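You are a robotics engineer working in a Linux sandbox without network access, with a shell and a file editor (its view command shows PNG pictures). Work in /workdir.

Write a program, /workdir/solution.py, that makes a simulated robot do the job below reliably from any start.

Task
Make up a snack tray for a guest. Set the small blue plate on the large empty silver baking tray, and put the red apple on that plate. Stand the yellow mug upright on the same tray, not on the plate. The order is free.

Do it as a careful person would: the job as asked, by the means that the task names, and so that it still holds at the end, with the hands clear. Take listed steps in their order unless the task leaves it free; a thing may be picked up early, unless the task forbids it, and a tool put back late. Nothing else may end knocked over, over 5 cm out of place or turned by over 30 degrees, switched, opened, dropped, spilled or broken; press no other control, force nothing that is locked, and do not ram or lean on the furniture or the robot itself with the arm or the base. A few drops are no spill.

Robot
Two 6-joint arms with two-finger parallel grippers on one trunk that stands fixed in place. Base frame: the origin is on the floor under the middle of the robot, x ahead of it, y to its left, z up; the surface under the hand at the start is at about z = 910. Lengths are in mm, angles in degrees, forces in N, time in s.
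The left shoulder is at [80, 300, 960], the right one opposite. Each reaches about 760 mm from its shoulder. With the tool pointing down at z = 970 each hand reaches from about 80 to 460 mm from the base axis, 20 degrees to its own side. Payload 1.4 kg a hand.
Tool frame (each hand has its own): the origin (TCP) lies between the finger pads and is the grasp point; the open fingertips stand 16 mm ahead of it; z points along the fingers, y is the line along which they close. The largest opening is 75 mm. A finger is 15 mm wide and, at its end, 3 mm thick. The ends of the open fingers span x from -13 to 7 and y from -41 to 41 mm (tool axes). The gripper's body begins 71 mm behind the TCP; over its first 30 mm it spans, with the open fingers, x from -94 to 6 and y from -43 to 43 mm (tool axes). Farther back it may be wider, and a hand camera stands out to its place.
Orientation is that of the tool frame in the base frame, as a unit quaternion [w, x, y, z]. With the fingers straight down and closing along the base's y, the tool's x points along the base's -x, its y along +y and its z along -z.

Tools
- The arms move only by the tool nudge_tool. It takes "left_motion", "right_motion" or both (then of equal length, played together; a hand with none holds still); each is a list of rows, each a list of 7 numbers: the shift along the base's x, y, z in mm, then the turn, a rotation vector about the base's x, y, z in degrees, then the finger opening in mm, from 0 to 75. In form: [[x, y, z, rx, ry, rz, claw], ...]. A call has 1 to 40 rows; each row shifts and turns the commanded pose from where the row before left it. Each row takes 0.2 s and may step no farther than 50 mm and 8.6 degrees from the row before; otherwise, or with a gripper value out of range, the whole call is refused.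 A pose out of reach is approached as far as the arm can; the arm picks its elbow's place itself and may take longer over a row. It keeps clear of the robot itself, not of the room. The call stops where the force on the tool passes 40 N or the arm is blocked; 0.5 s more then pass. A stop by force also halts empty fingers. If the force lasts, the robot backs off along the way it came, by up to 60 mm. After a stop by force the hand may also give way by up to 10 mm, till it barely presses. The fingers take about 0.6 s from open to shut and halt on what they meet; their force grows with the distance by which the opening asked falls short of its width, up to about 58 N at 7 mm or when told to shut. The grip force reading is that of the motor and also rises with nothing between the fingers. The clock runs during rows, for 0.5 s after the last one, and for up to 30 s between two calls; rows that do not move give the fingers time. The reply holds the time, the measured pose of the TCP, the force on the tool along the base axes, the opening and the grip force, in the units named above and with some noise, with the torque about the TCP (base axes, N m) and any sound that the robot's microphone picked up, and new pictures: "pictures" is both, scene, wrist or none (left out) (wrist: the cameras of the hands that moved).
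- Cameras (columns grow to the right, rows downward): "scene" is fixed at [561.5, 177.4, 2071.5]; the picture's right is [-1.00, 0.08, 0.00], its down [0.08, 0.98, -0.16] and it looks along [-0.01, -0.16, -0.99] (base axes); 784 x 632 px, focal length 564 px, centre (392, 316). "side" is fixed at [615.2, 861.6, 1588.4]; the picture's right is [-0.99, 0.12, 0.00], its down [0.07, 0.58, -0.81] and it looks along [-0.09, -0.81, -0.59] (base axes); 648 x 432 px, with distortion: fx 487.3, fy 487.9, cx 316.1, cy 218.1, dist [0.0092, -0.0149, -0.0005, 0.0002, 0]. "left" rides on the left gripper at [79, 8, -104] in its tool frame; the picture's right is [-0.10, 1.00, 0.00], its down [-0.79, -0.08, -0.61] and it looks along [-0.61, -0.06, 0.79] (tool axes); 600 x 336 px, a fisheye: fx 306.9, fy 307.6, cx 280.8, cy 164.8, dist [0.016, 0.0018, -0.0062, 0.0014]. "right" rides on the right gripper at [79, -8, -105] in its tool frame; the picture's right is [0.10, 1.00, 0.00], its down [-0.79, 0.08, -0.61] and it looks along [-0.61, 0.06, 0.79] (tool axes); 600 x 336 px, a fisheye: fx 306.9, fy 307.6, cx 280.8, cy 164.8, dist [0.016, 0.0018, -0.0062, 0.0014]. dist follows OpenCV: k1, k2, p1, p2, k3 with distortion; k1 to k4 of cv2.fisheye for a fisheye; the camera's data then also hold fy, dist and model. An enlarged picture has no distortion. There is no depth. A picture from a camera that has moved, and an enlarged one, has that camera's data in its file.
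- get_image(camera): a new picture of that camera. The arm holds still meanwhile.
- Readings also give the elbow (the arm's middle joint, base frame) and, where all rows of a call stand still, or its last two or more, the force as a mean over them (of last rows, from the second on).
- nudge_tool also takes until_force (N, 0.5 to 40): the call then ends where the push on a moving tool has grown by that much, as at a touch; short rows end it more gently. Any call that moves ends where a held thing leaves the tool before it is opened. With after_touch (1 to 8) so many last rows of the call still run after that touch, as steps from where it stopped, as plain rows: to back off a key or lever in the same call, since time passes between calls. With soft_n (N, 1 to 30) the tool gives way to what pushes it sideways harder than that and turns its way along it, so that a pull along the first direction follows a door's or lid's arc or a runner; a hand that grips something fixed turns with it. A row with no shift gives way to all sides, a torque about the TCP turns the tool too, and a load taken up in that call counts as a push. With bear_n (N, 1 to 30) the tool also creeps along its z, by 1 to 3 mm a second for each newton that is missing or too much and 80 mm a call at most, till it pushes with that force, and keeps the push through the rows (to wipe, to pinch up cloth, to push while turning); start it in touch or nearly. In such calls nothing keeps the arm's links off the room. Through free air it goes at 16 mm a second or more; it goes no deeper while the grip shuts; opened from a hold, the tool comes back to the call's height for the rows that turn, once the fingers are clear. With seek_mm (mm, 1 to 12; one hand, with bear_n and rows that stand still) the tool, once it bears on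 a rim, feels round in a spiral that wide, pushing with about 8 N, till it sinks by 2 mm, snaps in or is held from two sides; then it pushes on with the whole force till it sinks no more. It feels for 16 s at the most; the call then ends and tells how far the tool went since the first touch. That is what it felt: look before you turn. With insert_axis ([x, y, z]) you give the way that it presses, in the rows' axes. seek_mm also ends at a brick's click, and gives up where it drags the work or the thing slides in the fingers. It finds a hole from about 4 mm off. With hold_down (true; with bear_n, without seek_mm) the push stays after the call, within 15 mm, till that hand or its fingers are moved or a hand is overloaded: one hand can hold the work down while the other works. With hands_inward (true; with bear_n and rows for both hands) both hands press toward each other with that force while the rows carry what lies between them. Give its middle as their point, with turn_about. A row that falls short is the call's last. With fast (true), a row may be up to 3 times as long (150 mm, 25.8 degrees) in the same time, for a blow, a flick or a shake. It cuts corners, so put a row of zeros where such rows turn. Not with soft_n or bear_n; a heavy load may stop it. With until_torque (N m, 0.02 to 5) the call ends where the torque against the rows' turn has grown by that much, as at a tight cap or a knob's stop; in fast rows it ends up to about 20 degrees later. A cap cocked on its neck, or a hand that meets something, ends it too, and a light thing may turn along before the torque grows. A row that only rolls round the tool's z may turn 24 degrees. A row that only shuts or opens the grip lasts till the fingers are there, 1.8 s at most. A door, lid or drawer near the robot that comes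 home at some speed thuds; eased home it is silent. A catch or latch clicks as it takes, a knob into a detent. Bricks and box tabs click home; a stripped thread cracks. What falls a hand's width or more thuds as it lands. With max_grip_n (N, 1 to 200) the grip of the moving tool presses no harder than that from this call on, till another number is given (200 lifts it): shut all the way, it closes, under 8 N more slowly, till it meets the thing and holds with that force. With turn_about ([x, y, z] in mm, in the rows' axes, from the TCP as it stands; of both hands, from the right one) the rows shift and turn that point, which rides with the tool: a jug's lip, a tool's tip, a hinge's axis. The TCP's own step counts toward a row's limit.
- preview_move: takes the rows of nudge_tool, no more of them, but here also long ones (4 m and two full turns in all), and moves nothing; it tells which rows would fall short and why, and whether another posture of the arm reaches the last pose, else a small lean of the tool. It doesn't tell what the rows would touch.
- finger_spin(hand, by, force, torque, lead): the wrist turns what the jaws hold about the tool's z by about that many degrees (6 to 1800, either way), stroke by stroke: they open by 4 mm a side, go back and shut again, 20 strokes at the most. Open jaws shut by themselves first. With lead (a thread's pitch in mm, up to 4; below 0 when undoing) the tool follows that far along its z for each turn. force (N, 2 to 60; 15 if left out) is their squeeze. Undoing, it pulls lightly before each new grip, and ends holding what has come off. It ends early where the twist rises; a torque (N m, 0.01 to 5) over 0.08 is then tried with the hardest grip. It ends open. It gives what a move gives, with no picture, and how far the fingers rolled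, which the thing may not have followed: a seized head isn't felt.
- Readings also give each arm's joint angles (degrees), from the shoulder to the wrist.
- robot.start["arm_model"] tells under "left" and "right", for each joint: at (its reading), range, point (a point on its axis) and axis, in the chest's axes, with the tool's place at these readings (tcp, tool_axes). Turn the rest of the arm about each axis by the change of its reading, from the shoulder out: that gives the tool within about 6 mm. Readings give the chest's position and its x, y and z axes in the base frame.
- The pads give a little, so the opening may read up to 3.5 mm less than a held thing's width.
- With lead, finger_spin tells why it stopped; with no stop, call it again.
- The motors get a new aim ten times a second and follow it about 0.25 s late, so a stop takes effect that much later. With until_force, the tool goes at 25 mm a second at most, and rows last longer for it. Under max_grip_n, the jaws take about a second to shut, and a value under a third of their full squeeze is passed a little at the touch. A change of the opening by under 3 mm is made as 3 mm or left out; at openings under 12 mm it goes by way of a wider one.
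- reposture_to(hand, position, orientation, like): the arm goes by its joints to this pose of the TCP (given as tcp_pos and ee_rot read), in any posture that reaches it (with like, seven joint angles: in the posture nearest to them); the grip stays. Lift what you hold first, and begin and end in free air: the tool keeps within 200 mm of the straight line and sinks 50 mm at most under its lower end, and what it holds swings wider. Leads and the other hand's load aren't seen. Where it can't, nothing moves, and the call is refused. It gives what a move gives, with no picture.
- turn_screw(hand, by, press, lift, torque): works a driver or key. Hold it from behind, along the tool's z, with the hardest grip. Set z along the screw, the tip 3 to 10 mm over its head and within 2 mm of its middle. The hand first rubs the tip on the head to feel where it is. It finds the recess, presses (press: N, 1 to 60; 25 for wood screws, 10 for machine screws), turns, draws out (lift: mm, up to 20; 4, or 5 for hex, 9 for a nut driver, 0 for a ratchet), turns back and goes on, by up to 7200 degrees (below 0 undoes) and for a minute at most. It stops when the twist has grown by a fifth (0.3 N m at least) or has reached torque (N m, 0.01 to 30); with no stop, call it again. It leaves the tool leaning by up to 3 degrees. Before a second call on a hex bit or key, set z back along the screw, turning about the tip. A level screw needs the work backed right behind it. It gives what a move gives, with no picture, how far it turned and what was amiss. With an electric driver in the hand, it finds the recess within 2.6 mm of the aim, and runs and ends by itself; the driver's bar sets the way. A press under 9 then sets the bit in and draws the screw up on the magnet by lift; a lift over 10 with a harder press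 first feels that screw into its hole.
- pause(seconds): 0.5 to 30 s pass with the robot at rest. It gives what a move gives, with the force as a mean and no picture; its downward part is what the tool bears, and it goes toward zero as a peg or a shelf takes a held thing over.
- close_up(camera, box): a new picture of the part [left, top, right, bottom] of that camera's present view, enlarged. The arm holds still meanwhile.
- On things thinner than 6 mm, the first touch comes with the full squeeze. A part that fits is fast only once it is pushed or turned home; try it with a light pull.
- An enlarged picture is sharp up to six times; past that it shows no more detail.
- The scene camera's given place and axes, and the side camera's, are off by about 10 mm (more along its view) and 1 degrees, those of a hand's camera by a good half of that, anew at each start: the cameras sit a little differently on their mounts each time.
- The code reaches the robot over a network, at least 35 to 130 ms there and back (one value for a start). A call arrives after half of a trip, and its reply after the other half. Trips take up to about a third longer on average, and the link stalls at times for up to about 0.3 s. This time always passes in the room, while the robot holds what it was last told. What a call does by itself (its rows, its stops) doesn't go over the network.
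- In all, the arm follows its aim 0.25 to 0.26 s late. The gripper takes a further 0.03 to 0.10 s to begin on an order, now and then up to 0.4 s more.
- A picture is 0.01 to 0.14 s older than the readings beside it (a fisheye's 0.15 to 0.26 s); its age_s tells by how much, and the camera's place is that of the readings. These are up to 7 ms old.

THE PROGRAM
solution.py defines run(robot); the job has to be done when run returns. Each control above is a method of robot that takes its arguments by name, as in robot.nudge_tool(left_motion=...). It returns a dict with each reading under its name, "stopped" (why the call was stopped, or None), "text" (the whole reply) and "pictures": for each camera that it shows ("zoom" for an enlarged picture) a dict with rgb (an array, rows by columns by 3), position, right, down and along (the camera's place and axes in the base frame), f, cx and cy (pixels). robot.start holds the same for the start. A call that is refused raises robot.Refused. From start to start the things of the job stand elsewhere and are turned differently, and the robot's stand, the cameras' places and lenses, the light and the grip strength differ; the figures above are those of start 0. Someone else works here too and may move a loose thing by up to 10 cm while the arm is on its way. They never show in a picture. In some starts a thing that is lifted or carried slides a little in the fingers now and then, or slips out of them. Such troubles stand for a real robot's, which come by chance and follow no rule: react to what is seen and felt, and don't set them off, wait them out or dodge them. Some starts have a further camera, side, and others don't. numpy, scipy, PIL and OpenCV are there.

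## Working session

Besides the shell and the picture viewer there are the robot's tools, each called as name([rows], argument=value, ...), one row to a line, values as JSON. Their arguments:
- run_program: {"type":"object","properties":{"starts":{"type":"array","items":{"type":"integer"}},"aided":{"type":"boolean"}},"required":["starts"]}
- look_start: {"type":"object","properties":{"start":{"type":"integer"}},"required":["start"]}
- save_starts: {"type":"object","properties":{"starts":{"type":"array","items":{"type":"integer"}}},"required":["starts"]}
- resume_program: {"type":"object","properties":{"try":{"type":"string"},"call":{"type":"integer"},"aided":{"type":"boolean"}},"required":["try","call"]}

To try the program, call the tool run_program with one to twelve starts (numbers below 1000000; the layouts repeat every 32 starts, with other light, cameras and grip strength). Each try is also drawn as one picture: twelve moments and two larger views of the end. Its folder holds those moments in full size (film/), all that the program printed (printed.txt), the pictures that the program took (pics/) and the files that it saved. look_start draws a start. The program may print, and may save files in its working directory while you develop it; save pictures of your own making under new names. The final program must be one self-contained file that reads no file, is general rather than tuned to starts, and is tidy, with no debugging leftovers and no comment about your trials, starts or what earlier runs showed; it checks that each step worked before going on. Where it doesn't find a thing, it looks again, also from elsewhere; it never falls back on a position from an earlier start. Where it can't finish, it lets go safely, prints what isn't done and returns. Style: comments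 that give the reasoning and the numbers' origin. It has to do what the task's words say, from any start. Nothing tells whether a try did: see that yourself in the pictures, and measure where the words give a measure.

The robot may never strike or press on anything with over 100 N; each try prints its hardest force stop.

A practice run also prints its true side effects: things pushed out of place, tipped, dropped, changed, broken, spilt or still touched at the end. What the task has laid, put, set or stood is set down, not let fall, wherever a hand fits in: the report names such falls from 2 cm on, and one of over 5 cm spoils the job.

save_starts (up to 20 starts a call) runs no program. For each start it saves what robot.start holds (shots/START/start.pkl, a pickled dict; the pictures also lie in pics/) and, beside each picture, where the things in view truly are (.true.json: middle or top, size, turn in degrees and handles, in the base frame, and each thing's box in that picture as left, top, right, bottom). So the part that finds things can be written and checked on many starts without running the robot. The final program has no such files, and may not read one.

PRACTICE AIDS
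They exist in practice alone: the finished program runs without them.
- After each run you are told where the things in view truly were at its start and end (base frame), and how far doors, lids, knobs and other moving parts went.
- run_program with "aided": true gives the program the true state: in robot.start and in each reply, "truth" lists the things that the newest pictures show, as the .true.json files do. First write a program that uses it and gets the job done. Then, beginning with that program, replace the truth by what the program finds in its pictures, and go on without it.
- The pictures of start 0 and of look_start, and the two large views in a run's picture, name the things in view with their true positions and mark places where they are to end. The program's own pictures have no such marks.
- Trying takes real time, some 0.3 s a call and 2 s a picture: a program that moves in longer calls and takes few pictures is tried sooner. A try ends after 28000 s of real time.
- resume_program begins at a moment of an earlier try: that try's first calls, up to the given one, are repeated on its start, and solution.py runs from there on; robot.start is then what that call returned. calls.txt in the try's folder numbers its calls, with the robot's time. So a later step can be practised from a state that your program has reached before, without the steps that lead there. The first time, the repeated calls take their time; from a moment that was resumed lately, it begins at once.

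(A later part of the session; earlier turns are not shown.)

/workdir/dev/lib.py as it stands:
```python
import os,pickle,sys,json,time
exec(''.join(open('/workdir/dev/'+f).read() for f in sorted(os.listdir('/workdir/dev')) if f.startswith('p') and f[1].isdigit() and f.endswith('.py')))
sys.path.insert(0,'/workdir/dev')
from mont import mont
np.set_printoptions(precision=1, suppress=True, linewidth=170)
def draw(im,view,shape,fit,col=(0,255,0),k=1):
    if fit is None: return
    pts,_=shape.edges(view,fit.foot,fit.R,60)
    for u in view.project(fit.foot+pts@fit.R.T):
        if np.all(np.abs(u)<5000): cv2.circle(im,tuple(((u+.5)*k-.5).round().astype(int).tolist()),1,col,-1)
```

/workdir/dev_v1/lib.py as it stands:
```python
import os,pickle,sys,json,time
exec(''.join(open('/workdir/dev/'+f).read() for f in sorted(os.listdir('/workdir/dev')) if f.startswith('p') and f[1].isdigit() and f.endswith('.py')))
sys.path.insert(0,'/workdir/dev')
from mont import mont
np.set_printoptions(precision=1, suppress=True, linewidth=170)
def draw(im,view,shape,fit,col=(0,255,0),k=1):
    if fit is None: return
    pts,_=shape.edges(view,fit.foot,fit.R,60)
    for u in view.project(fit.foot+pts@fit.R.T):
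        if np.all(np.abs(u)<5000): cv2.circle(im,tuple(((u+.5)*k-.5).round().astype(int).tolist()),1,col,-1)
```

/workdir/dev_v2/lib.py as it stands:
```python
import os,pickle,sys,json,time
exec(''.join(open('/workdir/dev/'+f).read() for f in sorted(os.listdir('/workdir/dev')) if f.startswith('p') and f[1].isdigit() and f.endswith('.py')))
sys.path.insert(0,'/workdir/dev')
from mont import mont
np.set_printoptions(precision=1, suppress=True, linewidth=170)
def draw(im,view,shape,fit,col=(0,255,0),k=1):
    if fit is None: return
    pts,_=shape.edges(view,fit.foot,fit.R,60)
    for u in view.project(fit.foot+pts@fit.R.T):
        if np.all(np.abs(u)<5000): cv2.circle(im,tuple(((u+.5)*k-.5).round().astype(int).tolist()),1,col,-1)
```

```bash
cd /workdir; cat dev/p5*.py dev/p6*.py
```

```text
# A finger's outline as its hand's camera sees it, from the pad's back edge round the tip to the outer face:
# tool x, distance from the pad's face, tool z. Traced in pictures of the open hand.
FINGER_OUTLINE = np.array([(-22, 0, -4), (-8, 0, 11.2), (-4, 0, 14.7), (5, 0, 15), (6, 2, 16), (6, 3.5, 14),
                           (6, 7.7, -10), (6, 15.6, -30)])
# The finger as solid slices: tool z, back edge (tool x), thickness. The front edge stays at x = 6.
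FINGER_SLICES = np.array([(15, -6, 3.5), (2, -16, 5.5), (-10, -28, 8), (-34, -48, 17.5), (-50, -62, 25),
                          (-54, -94, 26), (-71, -94, 26)])


def finger_slices(width, side, heights):
    """Corners of one finger's cross-sections at these tool z."""
    z, back, thick = FINGER_SLICES[::-1].T
    return np.array([[(x, side * (width / 2 + y), h) for x in (6, np.interp(h, z, back))
                      for y in (0, np.interp(h, z, thick))] for h in heights])


def hide_hand(view, p, R, width):
    """Marks the hand's own fingers and rail in the picture of its camera."""
    rail = np.array([(x, y, z) for x in (-94, 8) for y in np.linspace(-60, 60, 7) for z in (-62, -95)])
    parts = [rail]
    for side in (-1, 1):
        slices = finger_slices(width, side, np.arange(16.0, -72, -8))
        parts += [np.concatenate(pair) for pair in zip(slices, slices[1:])]
    for part in parts:
        cv2.fillConvexPoly(view.hidden, cv2.convexHull(view.project(p + part @ R.T).round().astype(np.int32)), 1)
    view.hidden = cv2.dilate(view.hidden, np.ones((7, 7), np.uint8))


def mount_error(view, light, p, R, width):
    """How far (tool axes) a hand's camera sits from its stated place, judged by its dark fingertips.

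    light: mean brightness of pictures taken at this opening, in which only the fingers stay put.
    Returns the shift and the mean contrast along the worse of the two fingers.
    """
    run = np.append(0, np.cumsum(np.linalg.norm(np.diff(FINGER_OUTLINE, axis=0), axis=1)))
    at = np.sort(np.append(np.linspace(0, run[-1], 26), np.linspace(run[3], run[5], 6)))
    outline = np.column_stack([np.interp(at, run, FINGER_OUTLINE[:, k]) for k in range(3)]) + [0, width / 2, 0]
    points = p + np.array([outline * [1, -1, 1], outline]) @ R.T
    pixels = view.project(points)
    normals = unit(np.gradient(pixels, axis=1)[..., ::-1] * [1, -1])
    normals *= np.sign((normals * (pixels - pixels.mean(1, keepdims=True))).sum((1, 2)))[:, None, None]

    def contrast(shifts, gap):
        pixels = view.project(points - (shifts @ view.axes.T)[:, None, None])
        step = sample(light, pixels + gap * normals) - sample(light, pixels - gap * normals)
        return np.tanh(step / 0.8).mean(2)

    best = np.zeros(3)
    for reach, count, gap in ((18.0, 10, 3.5), (3.0, 5, 1.5), (0.8, 4, 1.0)):
        k = np.linspace(-reach, reach, 2 * count + 1)
        shifts = best + np.stack(np.meshgrid(k, k, 1.8 * k), -1).reshape(-1, 3)
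        best = shifts[contrast(shifts, gap).sum(1).argmax()]
    return R.T @ view.axes @ best, contrast(best[None], 2.0).min()


def hand_balls(width, sign):
    """A hand (sign: 1 left, -1 right) as balls in the tool frame: middles and radii; surface points have none."""
    fingers = [finger_slices(width, side, [15, 4, -8, -21, -34, -48, -56, -71]) for side in (-1, 1)]
    fingers += [(f[3:, :2] + f[3:, 2:]) / 2 for f in fingers]
    rail = np.column_stack(combinations([-94, -69, -44, -19, 6], [-43, 43], [-71, -86, -101]))
    ends = np.column_stack(combinations([-94, 6], [-15, 15], [-71, -101]))
    points = np.concatenate([f.reshape(-1, 3) for f in fingers] + [rail, ends])
    # The motor lies on the roll axis, 44 mm beside the TCP; the camera is a 20 mm cube on a stalk.
    balls = np.array([(-44, 0, -120, 36), (-44, 0, -145, 36), (-44, 0, -170, 36), (15, 0, -128, 10),
                      (48, 0, -118, 12), (82, 8 * sign, -108, 17)], float)
    return np.concatenate([points, balls[:, :3]]), np.append(np.zeros(len(points)), balls[:, 3])


# The opening on the way to a thing and from it: the plate's leaves its lower finger clear of the surface, the
# mug's leaves 17 mm to either side of its wall.
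OPENINGS = {PLATE: 20.0, MUG: 40.0, APPLE: OPEN}
# Openings that mean a hold: the 5 to 7 mm of the crockery and the apple's 64 to 67, less what the pads give.
HELD_WIDTHS = {PLATE: (1.5, 12.0), MUG: (1.5, 16.0), APPLE: (30.0, 72.0)}
# Distances before the grasp at which the hand looks; at the last one the fingertips are just short of the thing.
LOOKS = {PLATE: (85, 40, 22), MUG: (80, 42), APPLE: (85, 48, 22)}
# Room left under a carried thing: about as much as it can sink in the grip before it leaves the fingers.
# With the tray's 18 mm rim that keeps it under the 50 mm from which a fall does harm.
HEADROOM = {PLATE: 22.0, MUG: 28.0, APPLE: 22.0}
STRETCH = 130.0     # a load is looked at again after this far at most
# (radius, height) rings of what may come to be each thing's lower side; the first is the ring it stands on.
UNDERSIDES = {PLATE: [(45, 0), (60, 8), (75, 16)], APPLE: APPLE_PROFILE, MUG: [(37, 0), (40, 45), (40, 91)]}


class Table:
    """What stands on the worktop, as one camera sees it."""

    def __init__(self, tray, things, clutter=(), floor=TOP):
        self.tray, self.things, self.clutter, self.floor = tray, things, np.reshape(clutter, (-1, 4)), floor

    def shifted(self, offset):
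        """The same as a camera sees it that finds everything so much farther on."""
        return Table(self.tray.shifted(offset), {s: t.shifted(offset) for s, t in self.things.items()},
                     self.clutter + [offset[0], offset[1], 0, offset[2]], self.floor + offset[2])

    def without(self, shape):
        return Table(self.tray, {s: t for s, t in self.things.items() if s is not shape}, self.clutter, self.floor)

    def depth(self, points):
        """How far points lie inside the tray's outer edge."""
        return tray_depth((points - self.tray.foot) @ self.tray.R)

    def cylinders(self):
        """Upright cylinders (x, y, radius, top) that hold everything but the tray."""
        rows = []
        for shape, thing in self.things.items():
            points = thing.foot + shape.surface @ thing.R.T
            rows.append((*thing.middle[:2], apart(points, thing.middle).max(), points[:, 2].max()))
            if shape is MUG:
                rows += [(x, y, 10.0, z + 7) for x, y, z in thing.foot + HANDLE[::2] @ thing.R[:, ::2].T]
        return np.concatenate([np.reshape(rows, (-1, 4)), self.clutter])

    def gap(self, points, slack=0.0):
        """Distance from each point to the nearest thing, the tray's rim or the worktop (taken `slack` lower)."""

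        def to_block(beside, above):
            return np.hypot(np.maximum(beside, 0), np.maximum(above, 0)) + np.minimum(np.maximum(beside, above), 0)

        flat = points.reshape(-1, 3)
        depth, height = self.depth(flat), flat[:, 2] - self.floor
        gap = np.minimum(to_block(np.maximum(-depth, depth - TRAY_WALL), height - TRAY_SIZE[2]), height + slack)
        if PLATE in self.things:        # a dish, so that fingers may reach into it
            plate = self.things[PLATE].foot
            out = apart(flat, plate)
            top = plate[2] + np.interp(out, [UNDERSIDES[PLATE][0][0], PLATE.radius], [PLATE_FLOOR, 19])
            gap = np.minimum(gap, to_block(out - PLATE.radius, flat[:, 2] - top))
        for x, y, radius, top in self.without(PLATE).cylinders():
            near = np.flatnonzero((flat[:, 2] < top + 100) & (np.abs(flat[:, 1] - y) < radius + 100))
            beside = np.hypot(flat[near, 0] - x, flat[near, 1] - y) - radius
            gap[near] = np.minimum(gap[near], to_block(beside, flat[near, 2] - top))
        return gap.reshape(points.shape[:-1])


class Load:
    """A thing in the hand: its foot and orientation in the tool frame."""

    def __init__(self, thing, p, R):
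        self.shape, self.foot, self.axes = thing.shape, R.T @ (thing.foot - p), R.T @ thing.R

    def at(self, p, R):
        """Where the thing is with the tool at this pose."""
        return Sighting(self.shape, p + R @ self.foot, R @ self.axes)

    @property
    def barely_held(self):
        """Whether it is a mug that has slid so far that the fingertips reach less than 8 mm below its rim."""
        return self.shape is MUG and ([0, 0, FINGER_SLICES[0, 0]] - self.foot) @ self.axes[:, 2] > 92 - 8

    def underside(self):
        """Points (tool frame) that would touch first when it is carried."""
        ring = heading(np.arange(0, 360, 20.0))
        points = np.concatenate([r * ring + h * UP for r, h in UNDERSIDES[self.shape]])
        if self.shape is MUG:
            points = np.concatenate([points, [(r + 5, 0, h - 5) for r, h in HANDLE]])
        return self.foot + points @ self.axes.T


def shortfall(value, wanted):
    """Cost of having less than a wanted margin: 0 with all of it, 1 with none, steeply more below none."""
    return (np.maximum(wanted - value, 0) / wanted) ** 2 + 2.0 * np.maximum(-value, 0)


def clearance(arm, p, R, width, table, slack=0.0):
    """For each tool pose, the least distance from the hand and arm to anything on the worktop."""
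    middles, radii = hand_balls(width, arm.sign)
    hand = p[:, None] + middles @ R.transpose(0, 2, 1)
    elbow, pitch, _ = arm.linkage.joints(arm.linkage.solve(p, R)[0])
    # The elbow's housing stands 65 mm out from its axis; the forearm tapers from it to 40.
    forearm = elbow[:, None] + np.linspace(0, 1, 7)[:, None] * (pitch - elbow)[:, None]
    return np.minimum((table.gap(hand, slack) - radii).min(1),
                      (table.gap(forearm) - [65, 50, 40, 40, 40, 40, 40]).min(1))


def cheapest(arm, shape, p, R, way, cost, table, wanted, keep):
    """Adds to each pose's cost its want of reach and of clearance, there and along `way`; sorts by the sum.

    The room of 14 degrees or 28 mm is for what a closer look may still change. Only the `keep` best poses by
    reach are tested for clearance. At the plate one fingertip has to come within 2 mm of the surface.
    """
    stations = [p + t * way for t in (0.0, 0.33, 0.66, 1.0)]
    room = arm.linkage.solve(p, R)[1]
    cost = cost + 2 * shortfall(room, 14) + 3 * shortfall(room, 6) + shortfall(arm.linkage.solve(stations[-1], R)[1], 6)
    order = np.argsort(cost)[:keep]
    slack = 12.0 if shape is PLATE else 0.0
    gap = np.min([clearance(arm, s[order], R[order], OPENINGS[shape], table, slack) for s in stations], axis=0)
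    cost = cost[order] + 3 * shortfall(gap, wanted)
    return order[np.argsort(cost)], np.sort(cost)


class Grasp:
    """A way to take a thing: the tool's pose and way back out, relative to the thing's foot and upright.

    up: the direction in the thing that is to point upward when it is set down.
    """

    def __init__(self, offset, R, way, up, cost):
        self.offset, self.R, self.way, self.up, self.cost = offset, R, way, up, cost

    def pose(self, thing, back=0.0):
        """Tool pose `back` mm before the grasp. A thing that stands flat shows the hand which way is truly up."""
        return thing.foot + thing.lean @ (self.offset + back * self.way), thing.lean @ self.R


def way_out(shape, R):
    """Direction in which the hand leaves a thing: back along the fingers, from the mug's rim more upward."""
    return unit(UP - R[..., 2]) if shape is MUG else -R[..., 2]


def view_cost(thing, cameras, table, in_vain):
    """Cost of looking at a thing from these places; in_vain: the directions from which that has failed.

    Before the apple the camera hangs low. What stands between them hides a part of its outline, and the rest then
    seems to belong to a smaller, farther one.
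    """
    middle = thing.middle
    cost = np.zeros(len(cameras))
    for direction in in_vain:       # 0.3 is 17 degrees
        cost += np.exp(-(np.linalg.norm(unit(cameras - middle) - direction, axis=1) / 0.3) ** 2)
    if thing.shape is APPLE:
        t = np.array([0.35, 0.5, 0.65, 0.8])
        sight = cameras[:, None] + t[:, None] * (middle - cameras)[:, None]
        cost += 1.5 * np.clip(1 - table.gap(sight, slack=50) / (t * APPLE.radius), 0, 1).max(1)
    return cost


def righting(arm, stem, R, berth, table):
    """For each tool orientation R at a lying apple: the direction in it to set upright at `berth`, and the cost.

    The hand comes down at another tilt than it lifted with, and so turns the apple by some 45 degrees. With its
    stem within 25 degrees of upright the apple rocks onto its foot; else the next attempt has less to do.
    """
    swing, tilt, roll = combinations(np.arange(-56, 57, 14.0), np.arange(0, 58, 3.0), np.arange(-30, 31, 10.0))
    puts = tool_axes(bearing(berth - arm.linkage.foot) + swing, tilt, roll)
    order, cost = cheapest(arm, APPLE, berth + 32 * UP + 4 * puts[..., 0], puts, 50 * way_out(APPLE, puts),
                           (swing / 110) ** 2, table, 14, keep=len(puts))
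    firsts = np.unique((100 * tilt + roll)[order], return_index=True)[1]
    ups = puts[order[firsts], 2]        # the upright in the tool frame, for each tilt and roll at its best swing
    left = angle_between((stem @ R)[:, None], ups)
    cost = cost[firsts] + np.interp(left, [12, 25], [0, 1.5]) + left / 30
    return np.einsum("nij,nj->ni", R, ups[cost.argmin(1)]), cost.min(1)


def grasps(arm, thing, table, in_vain=(), berth=None):
    """Ways to take a thing, the best first; of those that hold it alike only the best.

    berth: where a lying apple is to be set down upright.
    """
    ahead = bearing(thing.foot - arm.linkage.foot)
    shape = thing.shape
    if shape is PLATE:
        # The rim is a cone that slopes by 30 degrees: one finger goes under it at that slope, 18 mm deep and
        # 5 mm below it. The pads' middle is 5 mm off the TCP, and a rim that is held off its middle rolls.
        yaw, tilt, roll = combinations(ahead + np.arange(-70, 71, 7.0), [60.0], [-90.0, 90.0])
        R = tool_axes(yaw, tilt, roll)
        across = R[..., 1] * np.sign(R[:, 2:, 1])
        offset = -75 * heading(yaw) + 17 * UP + 3 * R[..., 2] + (OPENINGS[PLATE] / 2 - 5) * across + 5 * R[..., 0]
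        # The camera is best on the robot's inner side, where nothing tall stands.
        cost, kind = ((yaw - ahead) / 70) ** 2 + 0.3 * (R[:, 1, 0] * arm.sign > 0), roll
    elif shape is MUG:
        # The mug is wider than the fingers open, so they pinch its wall where it runs along their tilt, with the
        # tips 24 mm below the rim. The inner finger's edges then meet the rim evenly on both sides.
        # A lying mug is taken alike, from its upper side; set down, it is then turned upright as any load is.
        ahead = bearing(thing.R[:, 2]) if thing.lies else ahead
        yaw, tilt, side = combinations(ahead + np.arange(-70, 71, 10.0), np.arange(10, 59, 4.0), [-1.0, 1.0])
        R = tool_axes(yaw, tilt, 0 * yaw)
        middle = 24 * (np.tan(np.radians(45 - tilt)) - np.tan(np.radians(tilt))) / 2
        offset = 38 * heading(yaw + 90 * side) + (92 - 24) * UP - 0.7 * middle[:, None] * heading(yaw) - 15 * R[..., 2]
        from_handle = np.abs(wrap(yaw + 90 * side - bearing(thing.R[:, 0] @ thing.lean)))
        cost = ((yaw - ahead) / 100) ** 2 + ((tilt - 20) / 30) ** 2 + shortfall(from_handle - 35, 40)
        kind = 2 * tilt + side
    else:
        # The apple is 64 to 67 mm wide and the fingers open 75: the pads go round its middle. At full stretch the
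        # fingertips, 15 mm ahead of the TCP, do; a roll then swings the camera out from under the hand.
        choices = np.arange(-60, 61, 10.0), np.arange(22, 77, 3.0), np.arange(-50, 51, 5.0), [-3.0, 3.0, 7.0, 10.0]
        if berth is not None:       # to turn it, the hand may also come from the side or from straight above
            choices = np.arange(-90, 91, 15.0), np.arange(2, 75, 4.0), np.arange(-48, 49, 16.0), [0.0, 10.0]
        yaw, tilt, roll, short = combinations(ahead + choices[0], *choices[1:])
        R = tool_axes(yaw, tilt, roll)
        offset = 32 * UP + np.interp(short, [-3, 12], [6, -3])[:, None] * R[..., 0] - short[:, None] * R[..., 2]
        cost = ((yaw - ahead) / 120) ** 2 + ((tilt - 25) / 80) ** 2 + (roll / 90) ** 2 + ((short + 3) / 14) ** 2
        kind = tilt
    way = way_out(shape, R)
    # Up to 7 degrees, a lean is the error of the arm's readings, which the worktop shares.
    lean = thing.lean if thing.tilt > 7 else np.eye(3)
    p, back, others = thing.foot + offset @ lean.T, LOOKS[shape][0] * way @ lean.T, table.without(shape)
    cost = cost + view_cost(thing, p + back + lean @ R @ CAMERA, others, in_vain)
    up, turning = (np.tile(UP, (len(R), 1)), 0) if berth is None else righting(arm, thing.stem, R, berth, others)
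    order, cost = cheapest(arm, shape, p, lean @ R, back, cost + turning, others, 14, keep=2000)
    firsts = np.sort(np.unique(kind[order], return_index=True)[1])
    return [Grasp(offset[n], R[n], way[n], up[n], cost[k]) for k, n in zip(firsts, order[firsts])]


def tray_spots(table, least_depth):
    """Places on the tray's floor, 10 mm apart, at least so far inside its outer edge."""
    x, y = combinations(np.arange(-190, 191, 10.0), np.arange(-130, 131, 10.0))
    spots = table.tray.foot + np.column_stack([x, y, np.full(x.size, TRAY_FLOOR)]) @ table.tray.R.T
    return spots[table.depth(spots) >= least_depth]


def mug_spot_cost(table, spots, plates, shoulder, apple_follows):
    """Cost of the mug at each spot (columns) with the plate at each of its places (rows).

    It should have 30 mm to the plate and to the tray's wall, twice what the aim may be off. Beyond 470 mm from
    the shoulder the hand can't stay steep enough for a firm pinch.
    """
    beside = apart(spots, plates[:, None]) - PLATE.radius - MUG.radius
    cost = (2 * shortfall(beside - 6, 30) + 2 * shortfall(table.depth(spots) - TRAY_WALL - MUG.radius - 4, 26)
            + (np.maximum(apart(spots, shoulder) - 470, 0) / 150) ** 2)
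    if apple_follows:
        # The hand that brings the apple lies low over the 220 mm behind it, on the way and most of all at the plate.
        hindrance = 0
        for t in (0.0, 0.25, 0.5):
            apples = (plates + t * (table.things[APPLE].foot - plates))[:, None]
            toward = unit((shoulder - apples) * [1, 1, 0])
            along = np.clip(((spots - apples) * toward).sum(-1), 0, 220)
            aside = apart(spots, apples + along[..., None] * toward)
            hindrance = np.maximum(hindrance, (1 - t) * (np.maximum(110 - aside, 0) / 110) ** 2)
        cost = cost + hindrance * (1 + (apart(plates, shoulder) / 600) ** 6)[:, None]
    return cost


def spots_for(shape, table, shoulder, apple_follows):
    """Places where a thing may be set down, and their costs; shoulder: that of the arm for the mug and apple."""
    if shape is APPLE:
        # The plate's floor is flat for 45 mm round its middle, so the apple may stand a little toward the arm.
        plate = table.things[PLATE].foot
        off = np.array([0.0, 8.0, 16.0])
        return plate + PLATE_FLOOR * UP + off[:, None] * unit((shoulder - plate) * [1, 1, 0]), (off / 22) ** 2
    mug_spots = tray_spots(table, TRAY_WALL + MUG.radius + 6)
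    if shape is MUG:
        plate = table.things[PLATE].foot if PLATE in table.things else table.tray.foot
        spots, cost = mug_spots, mug_spot_cost(table, mug_spots, plate[None], shoulder, apple_follows)[0]
    else:
        # The plate has to leave a good spot for the mug, and to lie where the apple can easily be brought.
        spots = tray_spots(table, PLATE.radius + 14)
        cost = (1.5 * shortfall(table.depth(spots) - PLATE.radius - 10, 30)
                + (np.maximum(apart(spots, shoulder) - 560, 0) / 100) ** 2
                + mug_spot_cost(table, mug_spots, spots, shoulder, apple_follows).min(1))
    for x, y, radius, _ in table.without(shape).without(PLATE).cylinders():
        cost = cost + 2 * shortfall(apart(spots, np.array([x, y, 0])) - radius - shape.radius - 5, 20)
    best = np.argsort(cost)[:40]
    return spots[best], cost[best]


def placing(arm, load, spots, spot_cost, table, last=None):
    """The best tool pose at which the load stands on one of the spots, and its cost; last: the pose chosen before."""
    shape = load.shape
    # The tool's orientation with the load upright and the hand facing along the base's x. At the plate the fingers
    # point that way; else they may be too steep to tell, but close across it.
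    upright = load.axes.T
    upright = turn([0, 0, -bearing(upright[:, 2]) if shape is PLATE else 90 - bearing(upright[:, 1])]) @ upright
    # Leaning the load (its far side down) lifts the hand off the tray's rim; it rocks flat as it is let go.
    # The mug may have a drink in it, so its lean costs most; the apple's costs little where it can't leave the dish.
    in_dish = PLATE in table.things and apart(spots[0], table.things[PLATE].foot) < PLATE.radius
    leans, banks, tolerated = {PLATE: ([0.0, 3, 6, 9, 12], [0.0], 14), MUG: ([-12.0, -6, 0, 6, 12], [0.0], 6),
                               APPLE: (np.arange(-18, 25, 6.0), np.arange(-24, 25, 12.0), 18 if in_dish else 6)}[shape]
    spot, swing, lean, bank = combinations(np.arange(len(spots)), np.arange(-70, 71, 7.0), leans, banks)
    yaw = bearing((spots[spot] - arm.linkage.foot).T) + swing
    R = turn(yaw[:, None] * UP) @ turn(np.column_stack([bank, lean, 0 * lean])) @ upright
    slant = np.hypot(lean, bank)
    p = spots[spot] + UNDERSIDES[shape][0][0] * np.sin(np.radians(slant))[:, None] * UP - R @ load.foot
    cost = spot_cost[spot] + (swing / 110) ** 2 + (slant / tolerated) ** 2
    if last is not None:        # small changes of the picture shouldn't send the hand to and fro
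        cost = cost + np.minimum(apart(p, last[0]) / 100 + np.linalg.norm(R - last[1], axis=(1, 2)) / 2, 0.6)
    if shape is MUG:
        handle = spots[spot] + (HANDLE[:, 0].max() + 5) * R @ load.axes[:, 0]
        cost = cost + shortfall(table.depth(handle) + 15, 35)
        for x, y, radius, _ in table.cylinders():
            cost = cost + shortfall(apart(handle, np.array([x, y, 0])) - radius - 5, 20)
    order, cost = cheapest(arm, shape, p, R, 50 * way_out(shape, R), cost, table, 8 if shape is PLATE else 14, keep=600)
    return (p[order[0]], R[order[0]]), cost[0]


def at_level(arm, pose, z):
    """A pose brought to height z, or the nearest to that within reach."""
    return arm.linkage.nearest(np.append(pose[0][:2], z), pose[1])


def route(arm, goal, table):
    """The lowest way of an empty hand to a pose that clears the things on the worktop: up, across and down."""
    best = (-np.inf, None)
    for level in max(arm.p[2], goal[0][2]) + np.arange(0, 120, 10.0):
        a, b = at_level(arm, arm.pose, level), at_level(arm, goal, level)
        path = line(arm.pose, a, 35) + arm.by_joints(a, b, 45) + line(b, goal, 30)
        p, R = stacked([arm.pose] + path)
        # The 28 mm cover the cameras' error and the arm's straying; near its ends a way can't be clearer than they are.
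        spare = clearance(arm, p, R, max(arm.width, arm.opening), table) - 28
        excused = np.minimum(*(min(spare[k], 0) - 2 + 0.25 * np.linalg.norm(p - p[k], axis=1) for k in (0, -1)))
        worst = (spare - np.minimum(excused, 0)).min()
        if worst >= 0:
            return path
        if worst > best[0] + 1:
            best = (worst, path)
    return best[1]


def stretch(arm, load, goal, table):
    """The next part of a load's way to over `goal`, as low as it can be: poses, and whether it is the last part.

    It runs straight, so that the load stays upright, but bends aside where that saves lifting it over something.
    """
    parts = np.ceil(max(apart(arm.p, goal[0]), 1.0) / STRETCH)
    p, R = between(arm.pose, goal, 1 / parts)
    lowest = goal[0][2] + 16 + (BOARD if load.shape is PLATE else 0)        # the plate comes off the board
    options = []
    for aside in (0.0,) if parts == 1 else (0.0, -20.0, 20.0, -40.0, 40.0, -60.0, 60.0):
        end = (arm.p + turn(aside * UP) @ (p - arm.p), R)
        if end[0][0] > max(arm.p[0], goal[0][0]) + 10:      # farther back stand things that no survey maps
            continue
        for level in lowest + np.arange(0, 150, 4.0):
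            a, b = at_level(arm, arm.pose, level), at_level(arm, end, level)
            across = [a] + line(a, b, 22)
            ps, Rs = stacked(across)
            # 10 mm to all sides, and the rest of the headroom below.
            sunk = ps[:, None] + load.underside() @ Rs.transpose(0, 2, 1) - (HEADROOM[load.shape] - 10) * UP
            if table.gap(sunk).min() >= 10 and clearance(arm, ps, Rs, arm.width, table).min() >= 14:
                break
        # A load that gives way in the grip would brush light things off, so it rather passes 30 mm beside them.
        beside = apart((ps + Rs @ load.foot)[1:, None], table.clutter[:, :3]) - load.shape.radius - table.clutter[:, 2]
        trouble = max(level - goal[0][2] - 45, 0) + 1.5 * np.clip(30 - beside.min(initial=30), 0, 40)
        options.append((trouble + 0.5 * apart(b[0], goal[0]), line(arm.pose, a, 16) + across))
        if trouble <= 5 and aside == 0:
            break
    return min(options, key=lambda option: option[0])[1], parts == 1
```

```bash
cd /workdir; cat dev/p7*.py
```

```text
FLAT = [10, 10, 0, 0, 0, 0]     # freedom of a thing that stands on a known level


def identify(view, shape, table, least=0.5):
    """Finds a thing anywhere on the worktop and stands it on what bears it: worktop, board, tray or plate."""
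    places, freedom, from_hand = grid(*AREA, TOP), FLAT, view.model == "fisheye"
    if from_hand:
        # That camera looks low and is some degrees off, so the thing's size has to tell how far away it is.
        # At 600 mm the apple is only 33 pixels wide, and farther things are left to the other hand.
        places, freedom = places[apart(places, view.position) < 600], [15, 15, 15, 0, 0, 0]
    thing = find(view, shape, places, freedom, least=least)
    # From the side, the mug's shaded wall can pass for the apple; but side by side their middles are 73 mm apart.
    if thing is None or (shape is APPLE and MUG in table.things and apart(thing.foot, table.things[MUG].foot) < 60):
        return None
    z = TOP
    round_it = view.project(thing.foot + (shape.radius + 12) * heading(np.arange(0, 360, 15.0)))
    if shape is APPLE and PLATE in table.things and apart(thing.foot, table.things[PLATE].foot) < 60:
        z = table.things[PLATE].foot[2] + PLATE_FLOOR
    elif table.depth(thing.foot) > 0:
        z += TRAY_FLOOR
    elif is_dark(view, np.median(sample(view.light, round_it))):
        z += BOARD
    if not from_hand:
        thing = fit_outline(view, Sighting(shape, view.on_level(view.project(thing.foot), z), thing.R), FLAT, (4, 3))
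    if shape is MUG:
        thing = turned_to_handle(view, thing)
    return thing.shifted((z - thing.foot[2]) * UP)


def locate(view, expected, within, lean):
    """A thing as a hand's camera sees it, up to `within` mm and about `lean` degrees from as expected, or None."""
    # An error of some degrees in the arm's readings makes the worktop seem up to 25 mm off its height.
    places = np.concatenate([grid(expected.foot - within, expected.foot + within, expected.foot[2] + dz)
                             for dz in (-24, -12, 0, 12)])
    if expected.shape is APPLE:
        return find_apple(view, expected, places)
    turns = lean * (1 - expected.R[:, 2] ** 2)      # a turn about its own axis doesn't show
    if within <= 30:
        seen = fit_outline(view, expected, [8, 8, 8, *turns], (8, 5, 4, 3, 3))
        if seen.matched >= 0.6 and seen.visible >= 0.3:
            return seen
    return find(view, expected.shape, places, [12, 12, 12, *turns], expected.R)


def locate_held(view, held, p, R):
    """A held thing as the hand's camera sees it, or None: it can only turn about the grip or slide down the pads."""
    if held.shape is APPLE:     # it is round, so only its place shows; it may sink by 25 mm and still be held
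        seen = locate(view, Sighting(APPLE, held.middle - APPLE.middle, np.eye(3), stem=held.R[:, 2]), 24, 0)
        between_pads = seen is not None and abs((seen.middle - p) @ R[:, 1]) < 6
        return held.shifted(seen.middle - held.middle) if between_pads else None
    down = unit(R[2, 1] * R[:, 1] - UP)
    # Glare gives edges too, so a slide has to fit clearly better, and any fit well. The mug matches by 0.7 at
    # least, and by under 0.6 where one stripe is taken for the other.
    edges, least, slides = (striped_edges, 0.62, (0, 7, 14, 21)) if held.shape is MUG else (None, 0.75, (0, 10, 20))
    fits = [fit_outline(view, held.shifted(slide * down), [2, 2, 2, 5, 5, 0], (8, 5, 4, 3, 3), p, edges)
            for slide in slides]
    best = max(fits, key=lambda fit: fit.matched + 0.15 * (fit is fits[0]))
    return best if best.matched >= least else None


class Job:
    """Surveys the worktop, and takes one thing after the other to its place until none is missing."""

    def __init__(self, robot):
        self.robot = robot
        self.arms = [Arm(robot, "left"), Arm(robot, "right")]
        self.rises = {}             # by how much each fixed camera stands higher than stated
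        self.table = None           # as the scene camera sees it
        self.offsets = []           # every measure so far of where a hand finds a thing, less where that camera does
        self.unmeasured = set(self.arms)    # the arms that have no such measure of their own yet
        self.in_vain = []           # every look of a hand that failed: at which place, and from which direction
        self.mug_first = False      # whether the mug has to go before the apple
        self.origins = {}           # where each thing was first seen
        self.berth = None           # where the apple is to be set down first, if it has to be turned

    # ---- Looking

    def overview(self, camera="scene"):
        """A picture of a fixed camera. The tray's known size tells once how high that camera really is."""
        view = View(self.robot.get_image(camera=camera)["pictures"][camera])
        if camera not in self.rises:
            tray = find_tray(view, 6)
            if tray is not None:
                self.rises[camera] = TOP - tray.foot[2]
        view.position[2] += self.rises.get(camera, 0.0)
        return view

    def views(self):
        """Pictures of the worktop from ever more places; swinging an arm also uncovers what it may have hidden."""
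        yield self.overview()
        if "side" in self.robot.start["pictures"]:
            yield self.overview("side")
        for arm in self.arms:
            for swing in (0, -30, 60):
                self.park(arm, swing)
                yield self.overview()
                view = arm.look()
                view.position -= arm.offset
                yield view
            self.park(arm)

    def survey(self):
        """Finds the tray and the three things afresh; what one picture doesn't show is sought in the next."""
        table = None
        for view in self.views():
            tray = None if view.model == "fisheye" else find_tray(view)
            if table is None and tray is not None:
                table, first = Table(tray, {}), view
            elif tray is not None:
                view.position += table.tray.foot - tray.foot        # the cameras are to agree on the tray
            if table is None:
                continue
            for shape in (PLATE, MUG, APPLE):
                if shape not in table.things:
                    # The later pictures are slanted and show more of the room, so they have to fit better,
                    # though from the side the mug's stripes and handle break a third of its outline.
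                    thing = identify(view, shape, table, 0.5 if view is first else 0.58 if shape is MUG else 0.7)
                    if thing is None and shape is MUG and view is first:
                        thing = find_lying_mug(view)
                    if thing is not None:
                        table.things[shape] = thing
                        self.origins.setdefault(shape, thing.foot)
            if len(table.things) == 3:
                break
        if table is None:
            raise Trouble("the tray is not to be seen")
        self.table = Table(table.tray, table.things, find_clutter(first, table.things))
        for arm in self.arms:
            self.park(arm)
        if APPLE in table.things:
            table.things[APPLE].stem = self.stem(table.things[APPLE])

    def stem(self, apple):
        """Which way the apple's stem points. The scene camera shows it 35 pixels wide, so the picture is enlarged."""
        view, middle = View(self.robot.start["pictures"]["scene"]), apple.middle
        view.position[2] += self.rises.get("scene", 0.0)
        centre, half = view.project(middle), 55 * view.pixels_per_mm(middle)
        box = np.concatenate([centre - half, centre + half]).astype(int).tolist()
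        try:
            zoom = View(self.robot.close_up(camera="scene", box=box)["pictures"]["zoom"])
        except self.robot.Refused:      # the apple is at the picture's edge
            return UP
        zoom.position = view.position
        return find_stem(zoom, apple)

    def refresh(self, held=None):
        """Notes what has been moved, with an arm in the way: what is hidden is taken to stand where it stood."""
        view, table = self.overview(), self.table
        tray = find_tray(view)

        def better(new, old):
            return new.matched > fit_outline(view, old, [2, 2, 0, 0, 0, 0.5], (4,)).matched + 0.15

        # A hidden part shifts a fit by a few millimetres, so only more than 12 count as a move; 100 is the most.
        if tray is not None:
            rim = tray.foot + TRAY.surface @ tray.R.T
            if table.depth(rim).min() < -12 and better(tray, table.tray):
                table.tray = tray
        for shape, old in table.without(held).things.items():
            thing = identify(view, shape, table)
            if thing is not None and 12 < apart(thing.foot, old.foot) < 120 and better(thing, old):
                table.things[shape], thing.stem = thing, old.stem
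        return view

    def seen_by(self, arm):
        """The worktop in the terms of this arm's readings."""
        return self.table.shifted(arm.offset)

    def agrees(self, arm, seen):
        """Takes a hand's sighting as the measure of that arm's offset, unless the thing may have been moved unseen.

        Most of an offset is the scene camera's error, so it is alike for both arms and all places to some 20 mm.
        One that is unlike all earlier ones is believed only when a second attempt gives it again.
        """
        offset = seen.foot - self.table.things[seen.shape].foot
        believed = not self.offsets or apart(np.array(self.offsets), offset).min() < 30
        self.offsets.append(offset)
        if believed:
            self.measured(arm, offset)
        return believed

    def measured(self, arm, offset):
        """Sets an arm's offset. Its level part also serves the other arm, until that has measured its own."""
        self.unmeasured.discard(arm)
        for other in self.unmeasured:
            other.offset = offset * [1, 1, 0]
        arm.offset = offset

    def lose_sight(self, arm, shape):
        """Ends an attempt after a failed look. If the thing hasn't been moved, the next one comes from elsewhere."""
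        middle = self.table.things[shape].middle
        self.in_vain.append((middle, unit(arm.p + arm.R @ CAMERA - arm.offset - middle)))
        raise Trouble(f"the {shape.name} is not seen where it was")

    def missing(self):
        """The things that are not yet where they belong; each must be clear of any rim by a few millimetres."""
        if self.table is None:
            return [PLATE, APPLE, MUG]
        plate, apple, mug = (self.table.things.get(shape) for shape in (PLATE, APPLE, MUG))
        done = {
            PLATE: plate is not None and self.table.depth(plate.foot) > PLATE.radius + 7,
            APPLE: apple is not None and plate is not None and apart(apple.foot, plate.foot) < 45,
            MUG: mug is not None and not mug.lies and self.table.depth(mug.foot) > MUG.radius + TRAY_WALL - 3
            and (plate is None or apart(mug.foot, plate.foot) > PLATE.radius + MUG.radius + 2),
        }
        return [shape for shape, ok in done.items() if not ok]

    # ---- Planning

    def arms_for(self, shape):
        """Both arms, the one nearer to the thing first."""
        return sorted(self.arms, key=lambda arm: apart(arm.linkage.foot, self.table.things[shape].foot))

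    def berth_for_apple(self):
        """A place at which to stand a lying apple up, or None if there is no need or no place.

        The plate is too far off: only about 400 mm from a shoulder can the hand be both steep and flat. Between
        the places where the mug and the apple first stood there is sure to be worktop.
        """
        if APPLE not in self.table.things or not self.table.things[APPLE].lies or MUG not in self.origins:
            return None
        spots = np.linspace(self.origins[MUG], self.origins[APPLE], 20)
        away = np.min([apart(spots, arm.linkage.foot) for arm in self.arms], axis=0)
        room = self.table.without(APPLE).gap(spots + 10 * UP, slack=100) - APPLE.radius
        return spots[np.argmin(((away - 400) / 80) ** 2 + 2 * shortfall(room, 50))]

    def spots(self, arm, shape, table):
        """Places for a thing, and their costs. The plate's has to suit the arm that brings the other two."""
        if shape is APPLE and self.berth is not None:
            return (self.berth + arm.offset)[None], np.zeros(1)
        others = [other for other in (APPLE, MUG) if other in self.table.things]
        if shape is PLATE and others:
            arm = self.arms_for(others[0])[0]
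        return spots_for(shape, table, arm.linkage.foot, self.mug_first)

    def plan(self, arm, thing, table):
        """The grasp that is best for taking a thing and setting it down, and the cost of both."""
        others = table.without(thing.shape)
        spots = self.spots(arm, thing.shape, others)
        middle = self.table.things[thing.shape].middle
        in_vain = [direction for place, direction in self.in_vain if apart(place, middle) < 12]
        best = (None, np.inf)
        berth = spots[0][0] if thing.shape is APPLE and self.berth is not None else None
        for grasp in grasps(arm, thing, table, in_vain, berth):
            if grasp.cost < best[1]:
                load = Load(thing.turned(grasp.up), *grasp.pose(thing))
                cost = grasp.cost + placing(arm, load, *spots, others)[1]
                best = min(best, (grasp, cost), key=lambda option: option[1])
        return best

    def next_thing(self, todo):
        """The plate comes first, then the apple, unless the mug is in the way of taking, turning or carrying it."""
        self.mug_first = False
        if APPLE in todo and MUG in todo:
            arm = self.arms_for(APPLE)[0]
            table = self.seen_by(arm)
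            apple, goal = table.things[APPLE], table.tray if PLATE in todo else table.things[PLATE]
            table = table.without(APPLE)
            grasp = grasps(arm, apple, table.without(MUG))[0]
            p, R = grasp.pose(apple)
            swing = bearing(goal.foot - arm.linkage.foot) - bearing(apple.foot - arm.linkage.foot)
            path = (line(grasp.pose(apple, LOOKS[APPLE][0]), (p, R), 20)
                    + line((p + 25 * UP, R), (p + goal.foot - apple.foot + 25 * UP, turn(swing * UP) @ R), 20))
            hindered, free = (clearance(arm, *stacked(path), OPEN, t) for t in (table, table.without(MUG)))
            self.mug_first = self.berth is not None or bool(np.any(hindered < np.minimum(free, 20)))
        return PLATE if PLATE in todo else MUG if self.mug_first else todo[0]

    def choose_arm(self, shape):
        """The arm on the thing's side, or the other one if that is much better placed; and its grasp."""
        options = []
        for arm in self.arms_for(shape):
            table = self.seen_by(arm)
            options.append((arm, *self.plan(arm, table.things[shape], table)))
            if options[-1][2] < 4:      # from about 4 on, some margin is wholly used up
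                break
        return min(options, key=lambda option: option[2])[:2]

    # ---- Moving

    def park(self, arm, swing=30):
        """Folds an arm back behind the worktop's edge, swung outward, with its camera facing the worktop."""
        goal = arm.linkage.pose([swing * arm.sign, -35, 112, 70, 0, 0])
        if np.linalg.norm(arm.p - goal[0]) > 25:
            arm.follow(route(arm, goal, self.seen_by(arm)) if self.table else arm.by_joints(arm.pose, goal, 45))

    def prepare(self):
        """Parks both arms, and on the way finds out where their cameras sit."""
        for arm in self.arms:
            # A hand may begin below the worktop's edge: it goes straight up, to over the mug's height.
            arm.follow(line(arm.pose, (np.append(arm.p[:2], max(arm.p[2], TOP + 105)), arm.R), 35))
            views = [View(self.robot.start["pictures"][arm.side]), arm.picture()]
            for swing in (30, 0, -20):      # the dark fingers need a light background in some of the pictures
                self.park(arm, swing)
                views.append(arm.picture())
                if arm.calibrate(views) > 0.4:
                    break
            self.park(arm)

    def approach(self, arm, shape, grasp):
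        """Brings the hand before a thing; returns where its camera sees it."""
        table = self.seen_by(arm)
        arm.opening = OPENINGS[shape]
        p, R = grasp.pose(table.things[shape], LOOKS[shape][0])
        arm.follow(route(arm, at_level(arm, (p, R), p[2] + 20), table))     # higher: the arm's error isn't known yet
        self.refresh()
        expected = self.seen_by(arm).things[shape]
        # A thing across the tray's rim leans by up to 14 degrees; a lying mug's axis is known no better.
        askew = expected.lies or abs(table.depth(expected.foot)) < shape.radius
        seen = locate(arm.look(), expected, 70, 8 if askew else 2.5)
        if seen is None or not self.agrees(arm, seen):
            self.lose_sight(arm, shape)
        return seen

    def line_up(self, arm, seen):
        """Plans the grasp anew for a thing as the hand sees it, and goes to where that grasp begins."""
        table = self.seen_by(arm)
        grasp = self.plan(arm, seen, table)[0]
        arm.follow(route(arm, arm.linkage.nearest(*grasp.pose(seen, LOOKS[seen.shape][0])), table))
        return grasp

    def pick(self, arm, shape, grasp):
        """Takes a thing and lifts it a little; returns how it lies in the hand."""
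        seen = self.approach(arm, shape, grasp)
        grasp = self.line_up(arm, seen)
        for back in LOOKS[shape]:
            arm.settle(*grasp.pose(seen, back), within=4 if back > 60 else 1.5)
            last, seen = seen, locate(arm.look(), seen, 24, 2.5)
            if seen is None or apart(seen.foot, last.foot) > 18:      # twice what two looks differ by
                self.lose_sight(arm, shape)
            # The first look may be 10 mm off, which at full stretch can call for another grasp.
            if back == LOOKS[shape][0] and arm.linkage.solve(*grasp.pose(seen))[1] < 4:
                grasp = self.line_up(arm, seen)
            if arm.linkage.solve(*grasp.pose(seen))[1] < -4:    # so far short, the fingers would only push it away
                raise Trouble(f"the {shape.name} is out of reach")
        self.agrees(arm, seen)
        arm.settle(*grasp.pose(seen, LOOKS[shape][-1]))
        p, R = grasp.pose(seen)
        if shape is PLATE:      # once past the rim, the lower finger closes its gap, so as to clear the board's edge
            p = p + 4.5 * np.sign(R[2, 1]) * R[:, 1]
        arm.settle(p, R, step=12, tries=2)
        load = Load(seen.turned(grasp.up), *arm.pose)
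        # Crockery is held off its middle and needs the full grip; 30 N is twenty times the apple's weight.
        arm.grip(0.0, max_grip_n=30 if shape is APPLE else 200)
        if not self.holds(arm, shape):
            raise Trouble(f"the {shape.name} was missed")
        arm.relax()
        arm.settle(arm.p + 25 * UP, arm.R, within=4, step=15, tries=4)
        return self.check_load(arm, load)

    def holds(self, arm, shape):
        """Whether the thing is in the fingers. Where its loss ends a move, they haven't yet had the time to shut."""
        lost = "left the tool" in (arm.reply["stopped"] or "")
        return arm.opening == 0 and not lost and HELD_WIDTHS[shape][0] < arm.width < HELD_WIDTHS[shape][1]

    def check_load(self, arm, load):
        """Makes sure that the load is still held; returns how it lies now."""
        seen = locate_held(arm.look(), load.at(*arm.pose), *arm.pose)
        if not self.holds(arm, load.shape):
            raise Trouble(f"the {load.shape.name} has slipped out")
        return load if seen is None else Load(seen, *arm.pose)

    def take_bearings(self, arm, load):
        """Near the tray, notes what has been moved, and measures the arm's offset there if the load is in sight."""
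        held = load.at(*arm.pose)
        foot = held.foot - arm.offset
        # The hand hides much of the load; a third of its outline still places it to 5 mm.
        seen = find(self.refresh(load.shape), load.shape, grid(foot - 70, foot + 70, foot[2]), FLAT, held.R, 0.35)
        if seen is not None and (seen.matched > 0.5 or apart(seen.foot, foot) < 25):
            self.measured(arm, held.foot - seen.foot)
            self.offsets.append(arm.offset)

    def deliver(self, arm, load):
        """Carries a load to its place, choosing that anew after every look, and sets it down."""
        goal, arrived = None, False
        for _ in range(12):
            table = self.seen_by(arm).without(load.shape)
            # Rather than carry on, it is stood down and taken anew, at the first place with 10 mm of room round it.
            below = np.append(load.at(*arm.pose).foot[:2], table.floor)
            if load.barely_held and table.gap(below, slack=100) > MUG.radius + 10:
                raise Trouble("the mug has slid to the fingertips")
            goal = placing(arm, load, *self.spots(arm, load.shape, table), table, goal)[0]
            if arrived and apart(arm.p, goal[0]) < 25 and np.linalg.norm(turn_between(arm.R, goal[1])) < 12:
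                break
            path, arrived = stretch(arm, load, goal, table)
            arm.follow(path)
            load = self.check_load(arm, load)
            if apart(arm.p, goal[0]) < 1.2 * STRETCH:
                self.take_bearings(arm, load)
        else:
            raise Trouble(f"the {load.shape.name} can't be brought to its place")
        arm.settle(*at_level(arm, goal, arm.p[2]), within=3)
        arm.settle(*at_level(arm, goal, goal[0][2] + 22), within=3)
        self.lower(arm, *goal)
        self.table.things[load.shape] = load.at(*arm.pose).shifted(-arm.offset)
        self.let_go(arm, load.shape)

    def lower(self, arm, p, R):
        """Goes down in steps of 6 mm until the load stands; p: where that is expected.

        The force readings are too rough for these light things, but the soft arm stays behind its command when
        they touch. Friction alone can hold it for two steps, so well above p it takes four to be sure.
        """
        heights, stalled = [arm.p[2]], 0
        while stalled < (2 if arm.p[2] < p[2] + 14 else 4):
            if len(heights) > 30:
                raise Trouble("nothing was felt under the load")
            arm.follow([at_level(arm, (p, R), heights[0] - 6 * len(heights))], learn=False)
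            stalled = stalled + 1 if heights[-1] - arm.p[2] < 1.8 else 0
            heights.append(arm.p[2])
        arm.relax()

    def let_go(self, arm, shape):
        """Opens the hand and draws it back."""
        arm.grip(OPENINGS[shape])
        way = way_out(shape, arm.R)
        if shape is PLATE:      # flatter at first, so that the lower finger doesn't lift the rim
            arm.follow(line(arm.pose, (arm.p + 24 * unit(way * [1, 1, 0.75]), arm.R), 10))
        arm.follow(line(arm.pose, (arm.p + 60 * way, arm.R), 15))

    def recover(self, arm, shape):
        """After a trouble, sets down what the hand may still hold and takes the arm out of the way."""
        for step in (lambda: self.holds(arm, shape) and self.lower(arm, arm.p - 60 * UP, arm.R),
                     lambda: self.let_go(arm, shape), lambda: self.park(arm)):
            try:
                step()
            except Trouble as trouble:
                print("While backing off:", trouble)

    def work(self):
        """Goes on until nothing is missing, or nothing more can be done about it."""
        self.prepare()
        # Seven attempts allow for a thing being moved, missed and dropped; turning the apple has its own six.
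        attempts, turns = {PLATE: 7, APPLE: 7, MUG: 7}, 6
        # Crockery that has slipped out may lean on a rim, which doesn't show from above, so it is set down anew
        # wherever it lies. The apple rolls to rest by itself, though not always on its foot.
        dropped = set()
        while True:
            self.survey()
            if not self.missing():      # it has to last: an apple that is still rolling shows in a second look
                self.robot.pause(seconds=2)
                self.survey()
            missing = self.missing()
            self.berth = self.berth_for_apple() if turns > 0 else None
            amiss = {*missing, *dropped} | ({APPLE} if self.berth is not None else set())
            todo = [shape for shape in attempts if attempts[shape] and shape in amiss and shape in self.table.things]
            if APPLE in todo and PLATE in missing and PLATE not in todo:        # it needs the plate in place
                todo.remove(APPLE)
            if not todo:
                return
            shape = self.next_thing(todo)
            if shape is APPLE and self.berth is not None:
                turns -= 1
            else:
                attempts[shape] -= 1
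            if shape is PLATE and APPLE not in missing:     # the apple rides along, so it is no obstacle
                del self.table.things[APPLE]
                self.mug_first = False
            arm, grasp = self.choose_arm(shape)
            if shape is MUG and self.table.things[MUG].lies and grasp.cost > 10:
                attempts[MUG] = 0       # its mouth faces away, and no finger gets into it without a collision
                continue
            try:
                self.deliver(arm, self.pick(arm, shape, grasp))
                dropped.discard(shape)
                self.park(arm)
            except Trouble as trouble:
                print("Looking again:", trouble)
                if shape is not APPLE and arm.opening == 0 and not self.holds(arm, shape):
                    dropped.add(shape)
                self.recover(arm, shape)


def run(robot):
    """Does the job and prints how it stands at the end."""
    job = Job(robot)
    try:
        job.work()
    except Trouble as trouble:      # only comes from looking and parking, with empty hands
        print("Giving up:", trouble)
    places = {PLATE: "the plate is not on the tray", APPLE: "the apple is not on the plate",
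              MUG: "the mug does not stand on the tray"}
    missing = [places[shape] for shape in job.missing()]
    if job.table is not None:
        missing += [f"the {shape.name} lies on its side" for shape, thing in job.table.things.items() if thing.lies]
    print("Not done: " + "; ".join(missing) + "." if missing else "The snack tray is made up.")
```

```bash
cd /workdir; cat dev/t_lie.py; cat dev/x_lay.py; ls runs/051_start2 runs/051_start2/pics | tail -40; cat runs/051_start2/printed.txt | tail -20
```

```text
exec(open('/workdir/dev/lib.py').read())
from PIL import Image
import glob, multiprocessing as mp
LEAST=0
def load(f):
    pic=json.load(open(f[:-4]+'.json')); pic['rgb']=np.array(Image.open(f).convert('RGB')); return View(pic)
def one(f):
    v=load(f); tr=find_tray(v,6)
    if tr is not None: v.position[2]+=TOP-tr.foot[2]
    t=time.time(); m=find_lying_mug(v)
    return f,time.time()-t,m and (m.matched,m.foot,m.R)
if __name__=='__main__':
    print(one('/workdir/runs/047_start478/pics/094_scene.png'))
    F=sorted(glob.glob('/workdir/runs/04[3-8]_*/pics/011_scene.png'))
    with mp.Pool(2) as P: out=P.map(one,F)
    print(len(out),np.sort([round(100*o[2][0]) if o[2] else 0 for o in out]))

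# test hook: lays the mug on its side once, on the worktop or on the tray
_deliver=Job.deliver
LAID=[]
def deliver(job,arm,load):
    if load.shape is not MUG or LAID: return _deliver(job,arm,load)
    LAID.append(1)
    rng=np.random.default_rng(int(job.robot.start['pictures']['scene']['rgb'].sum()))
    table=job.seen_by(arm).without(MUG)
    for _ in range(rng.choice([0,0,4])):
        goal=placing(arm,load,*job.spots(arm,MUG,table),table)[0]
        path,last=stretch(arm,load,goal,table); arm.follow(path)
        if last: break
    start=load.at(*arm.pose).middle; up=(arm.p+25*UP,arm.R)
    for k in range(3000):
        way=rng.uniform(60,300); R=turn(68*heading(way+90))@turn(rng.uniform(-60,60)*UP)@arm.R
        c=start+rng.uniform(-1,1,3)*[50,50,0]+[30,0,0]; c[2]=table.floor+66
        p=c-R@(load.foot+load.axes@MUG.middle)
        if table.gap(np.append(c[:2],table.floor),slack=100)<65: continue
        if arm.linkage.solve(p,R)[1]>6 and clearance(arm,p[None],R[None],40,table)[0]>15: break
    else: return _deliver(job,arm,load)
    log('LAY',way,c)
    arm.follow(line(arm.pose,up,15)+arm.by_joints(up,(p+45*UP,R),25)); arm.settle(p,R,within=3); arm.grip(40.0)
    raise Trouble('laid down')
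Job.deliver=deliver
116_scene.json
116_scene.png
117_left.json
117_left.png
119_left.json
119_left.png
122_left.json
122_left.png
131_left.json
131_left.png
142_scene.json
142_scene.png
143_side.json
143_side.png
145_scene.json
145_scene.png
146_left.json
146_left.png
148_scene.json
148_scene.png
149_left.json
149_left.png
151_scene.json
151_scene.png
152_left.json
152_left.png
155_scene.json
155_scene.png
156_right.json
156_right.png
158_scene.json
158_scene.png
159_right.json
159_right.png
161_scene.json
161_scene.png
162_right.json
162_right.png
164_zoom.json
164_zoom.png
Looking again: laid down
Not done: the mug does not stand on the tray.
```

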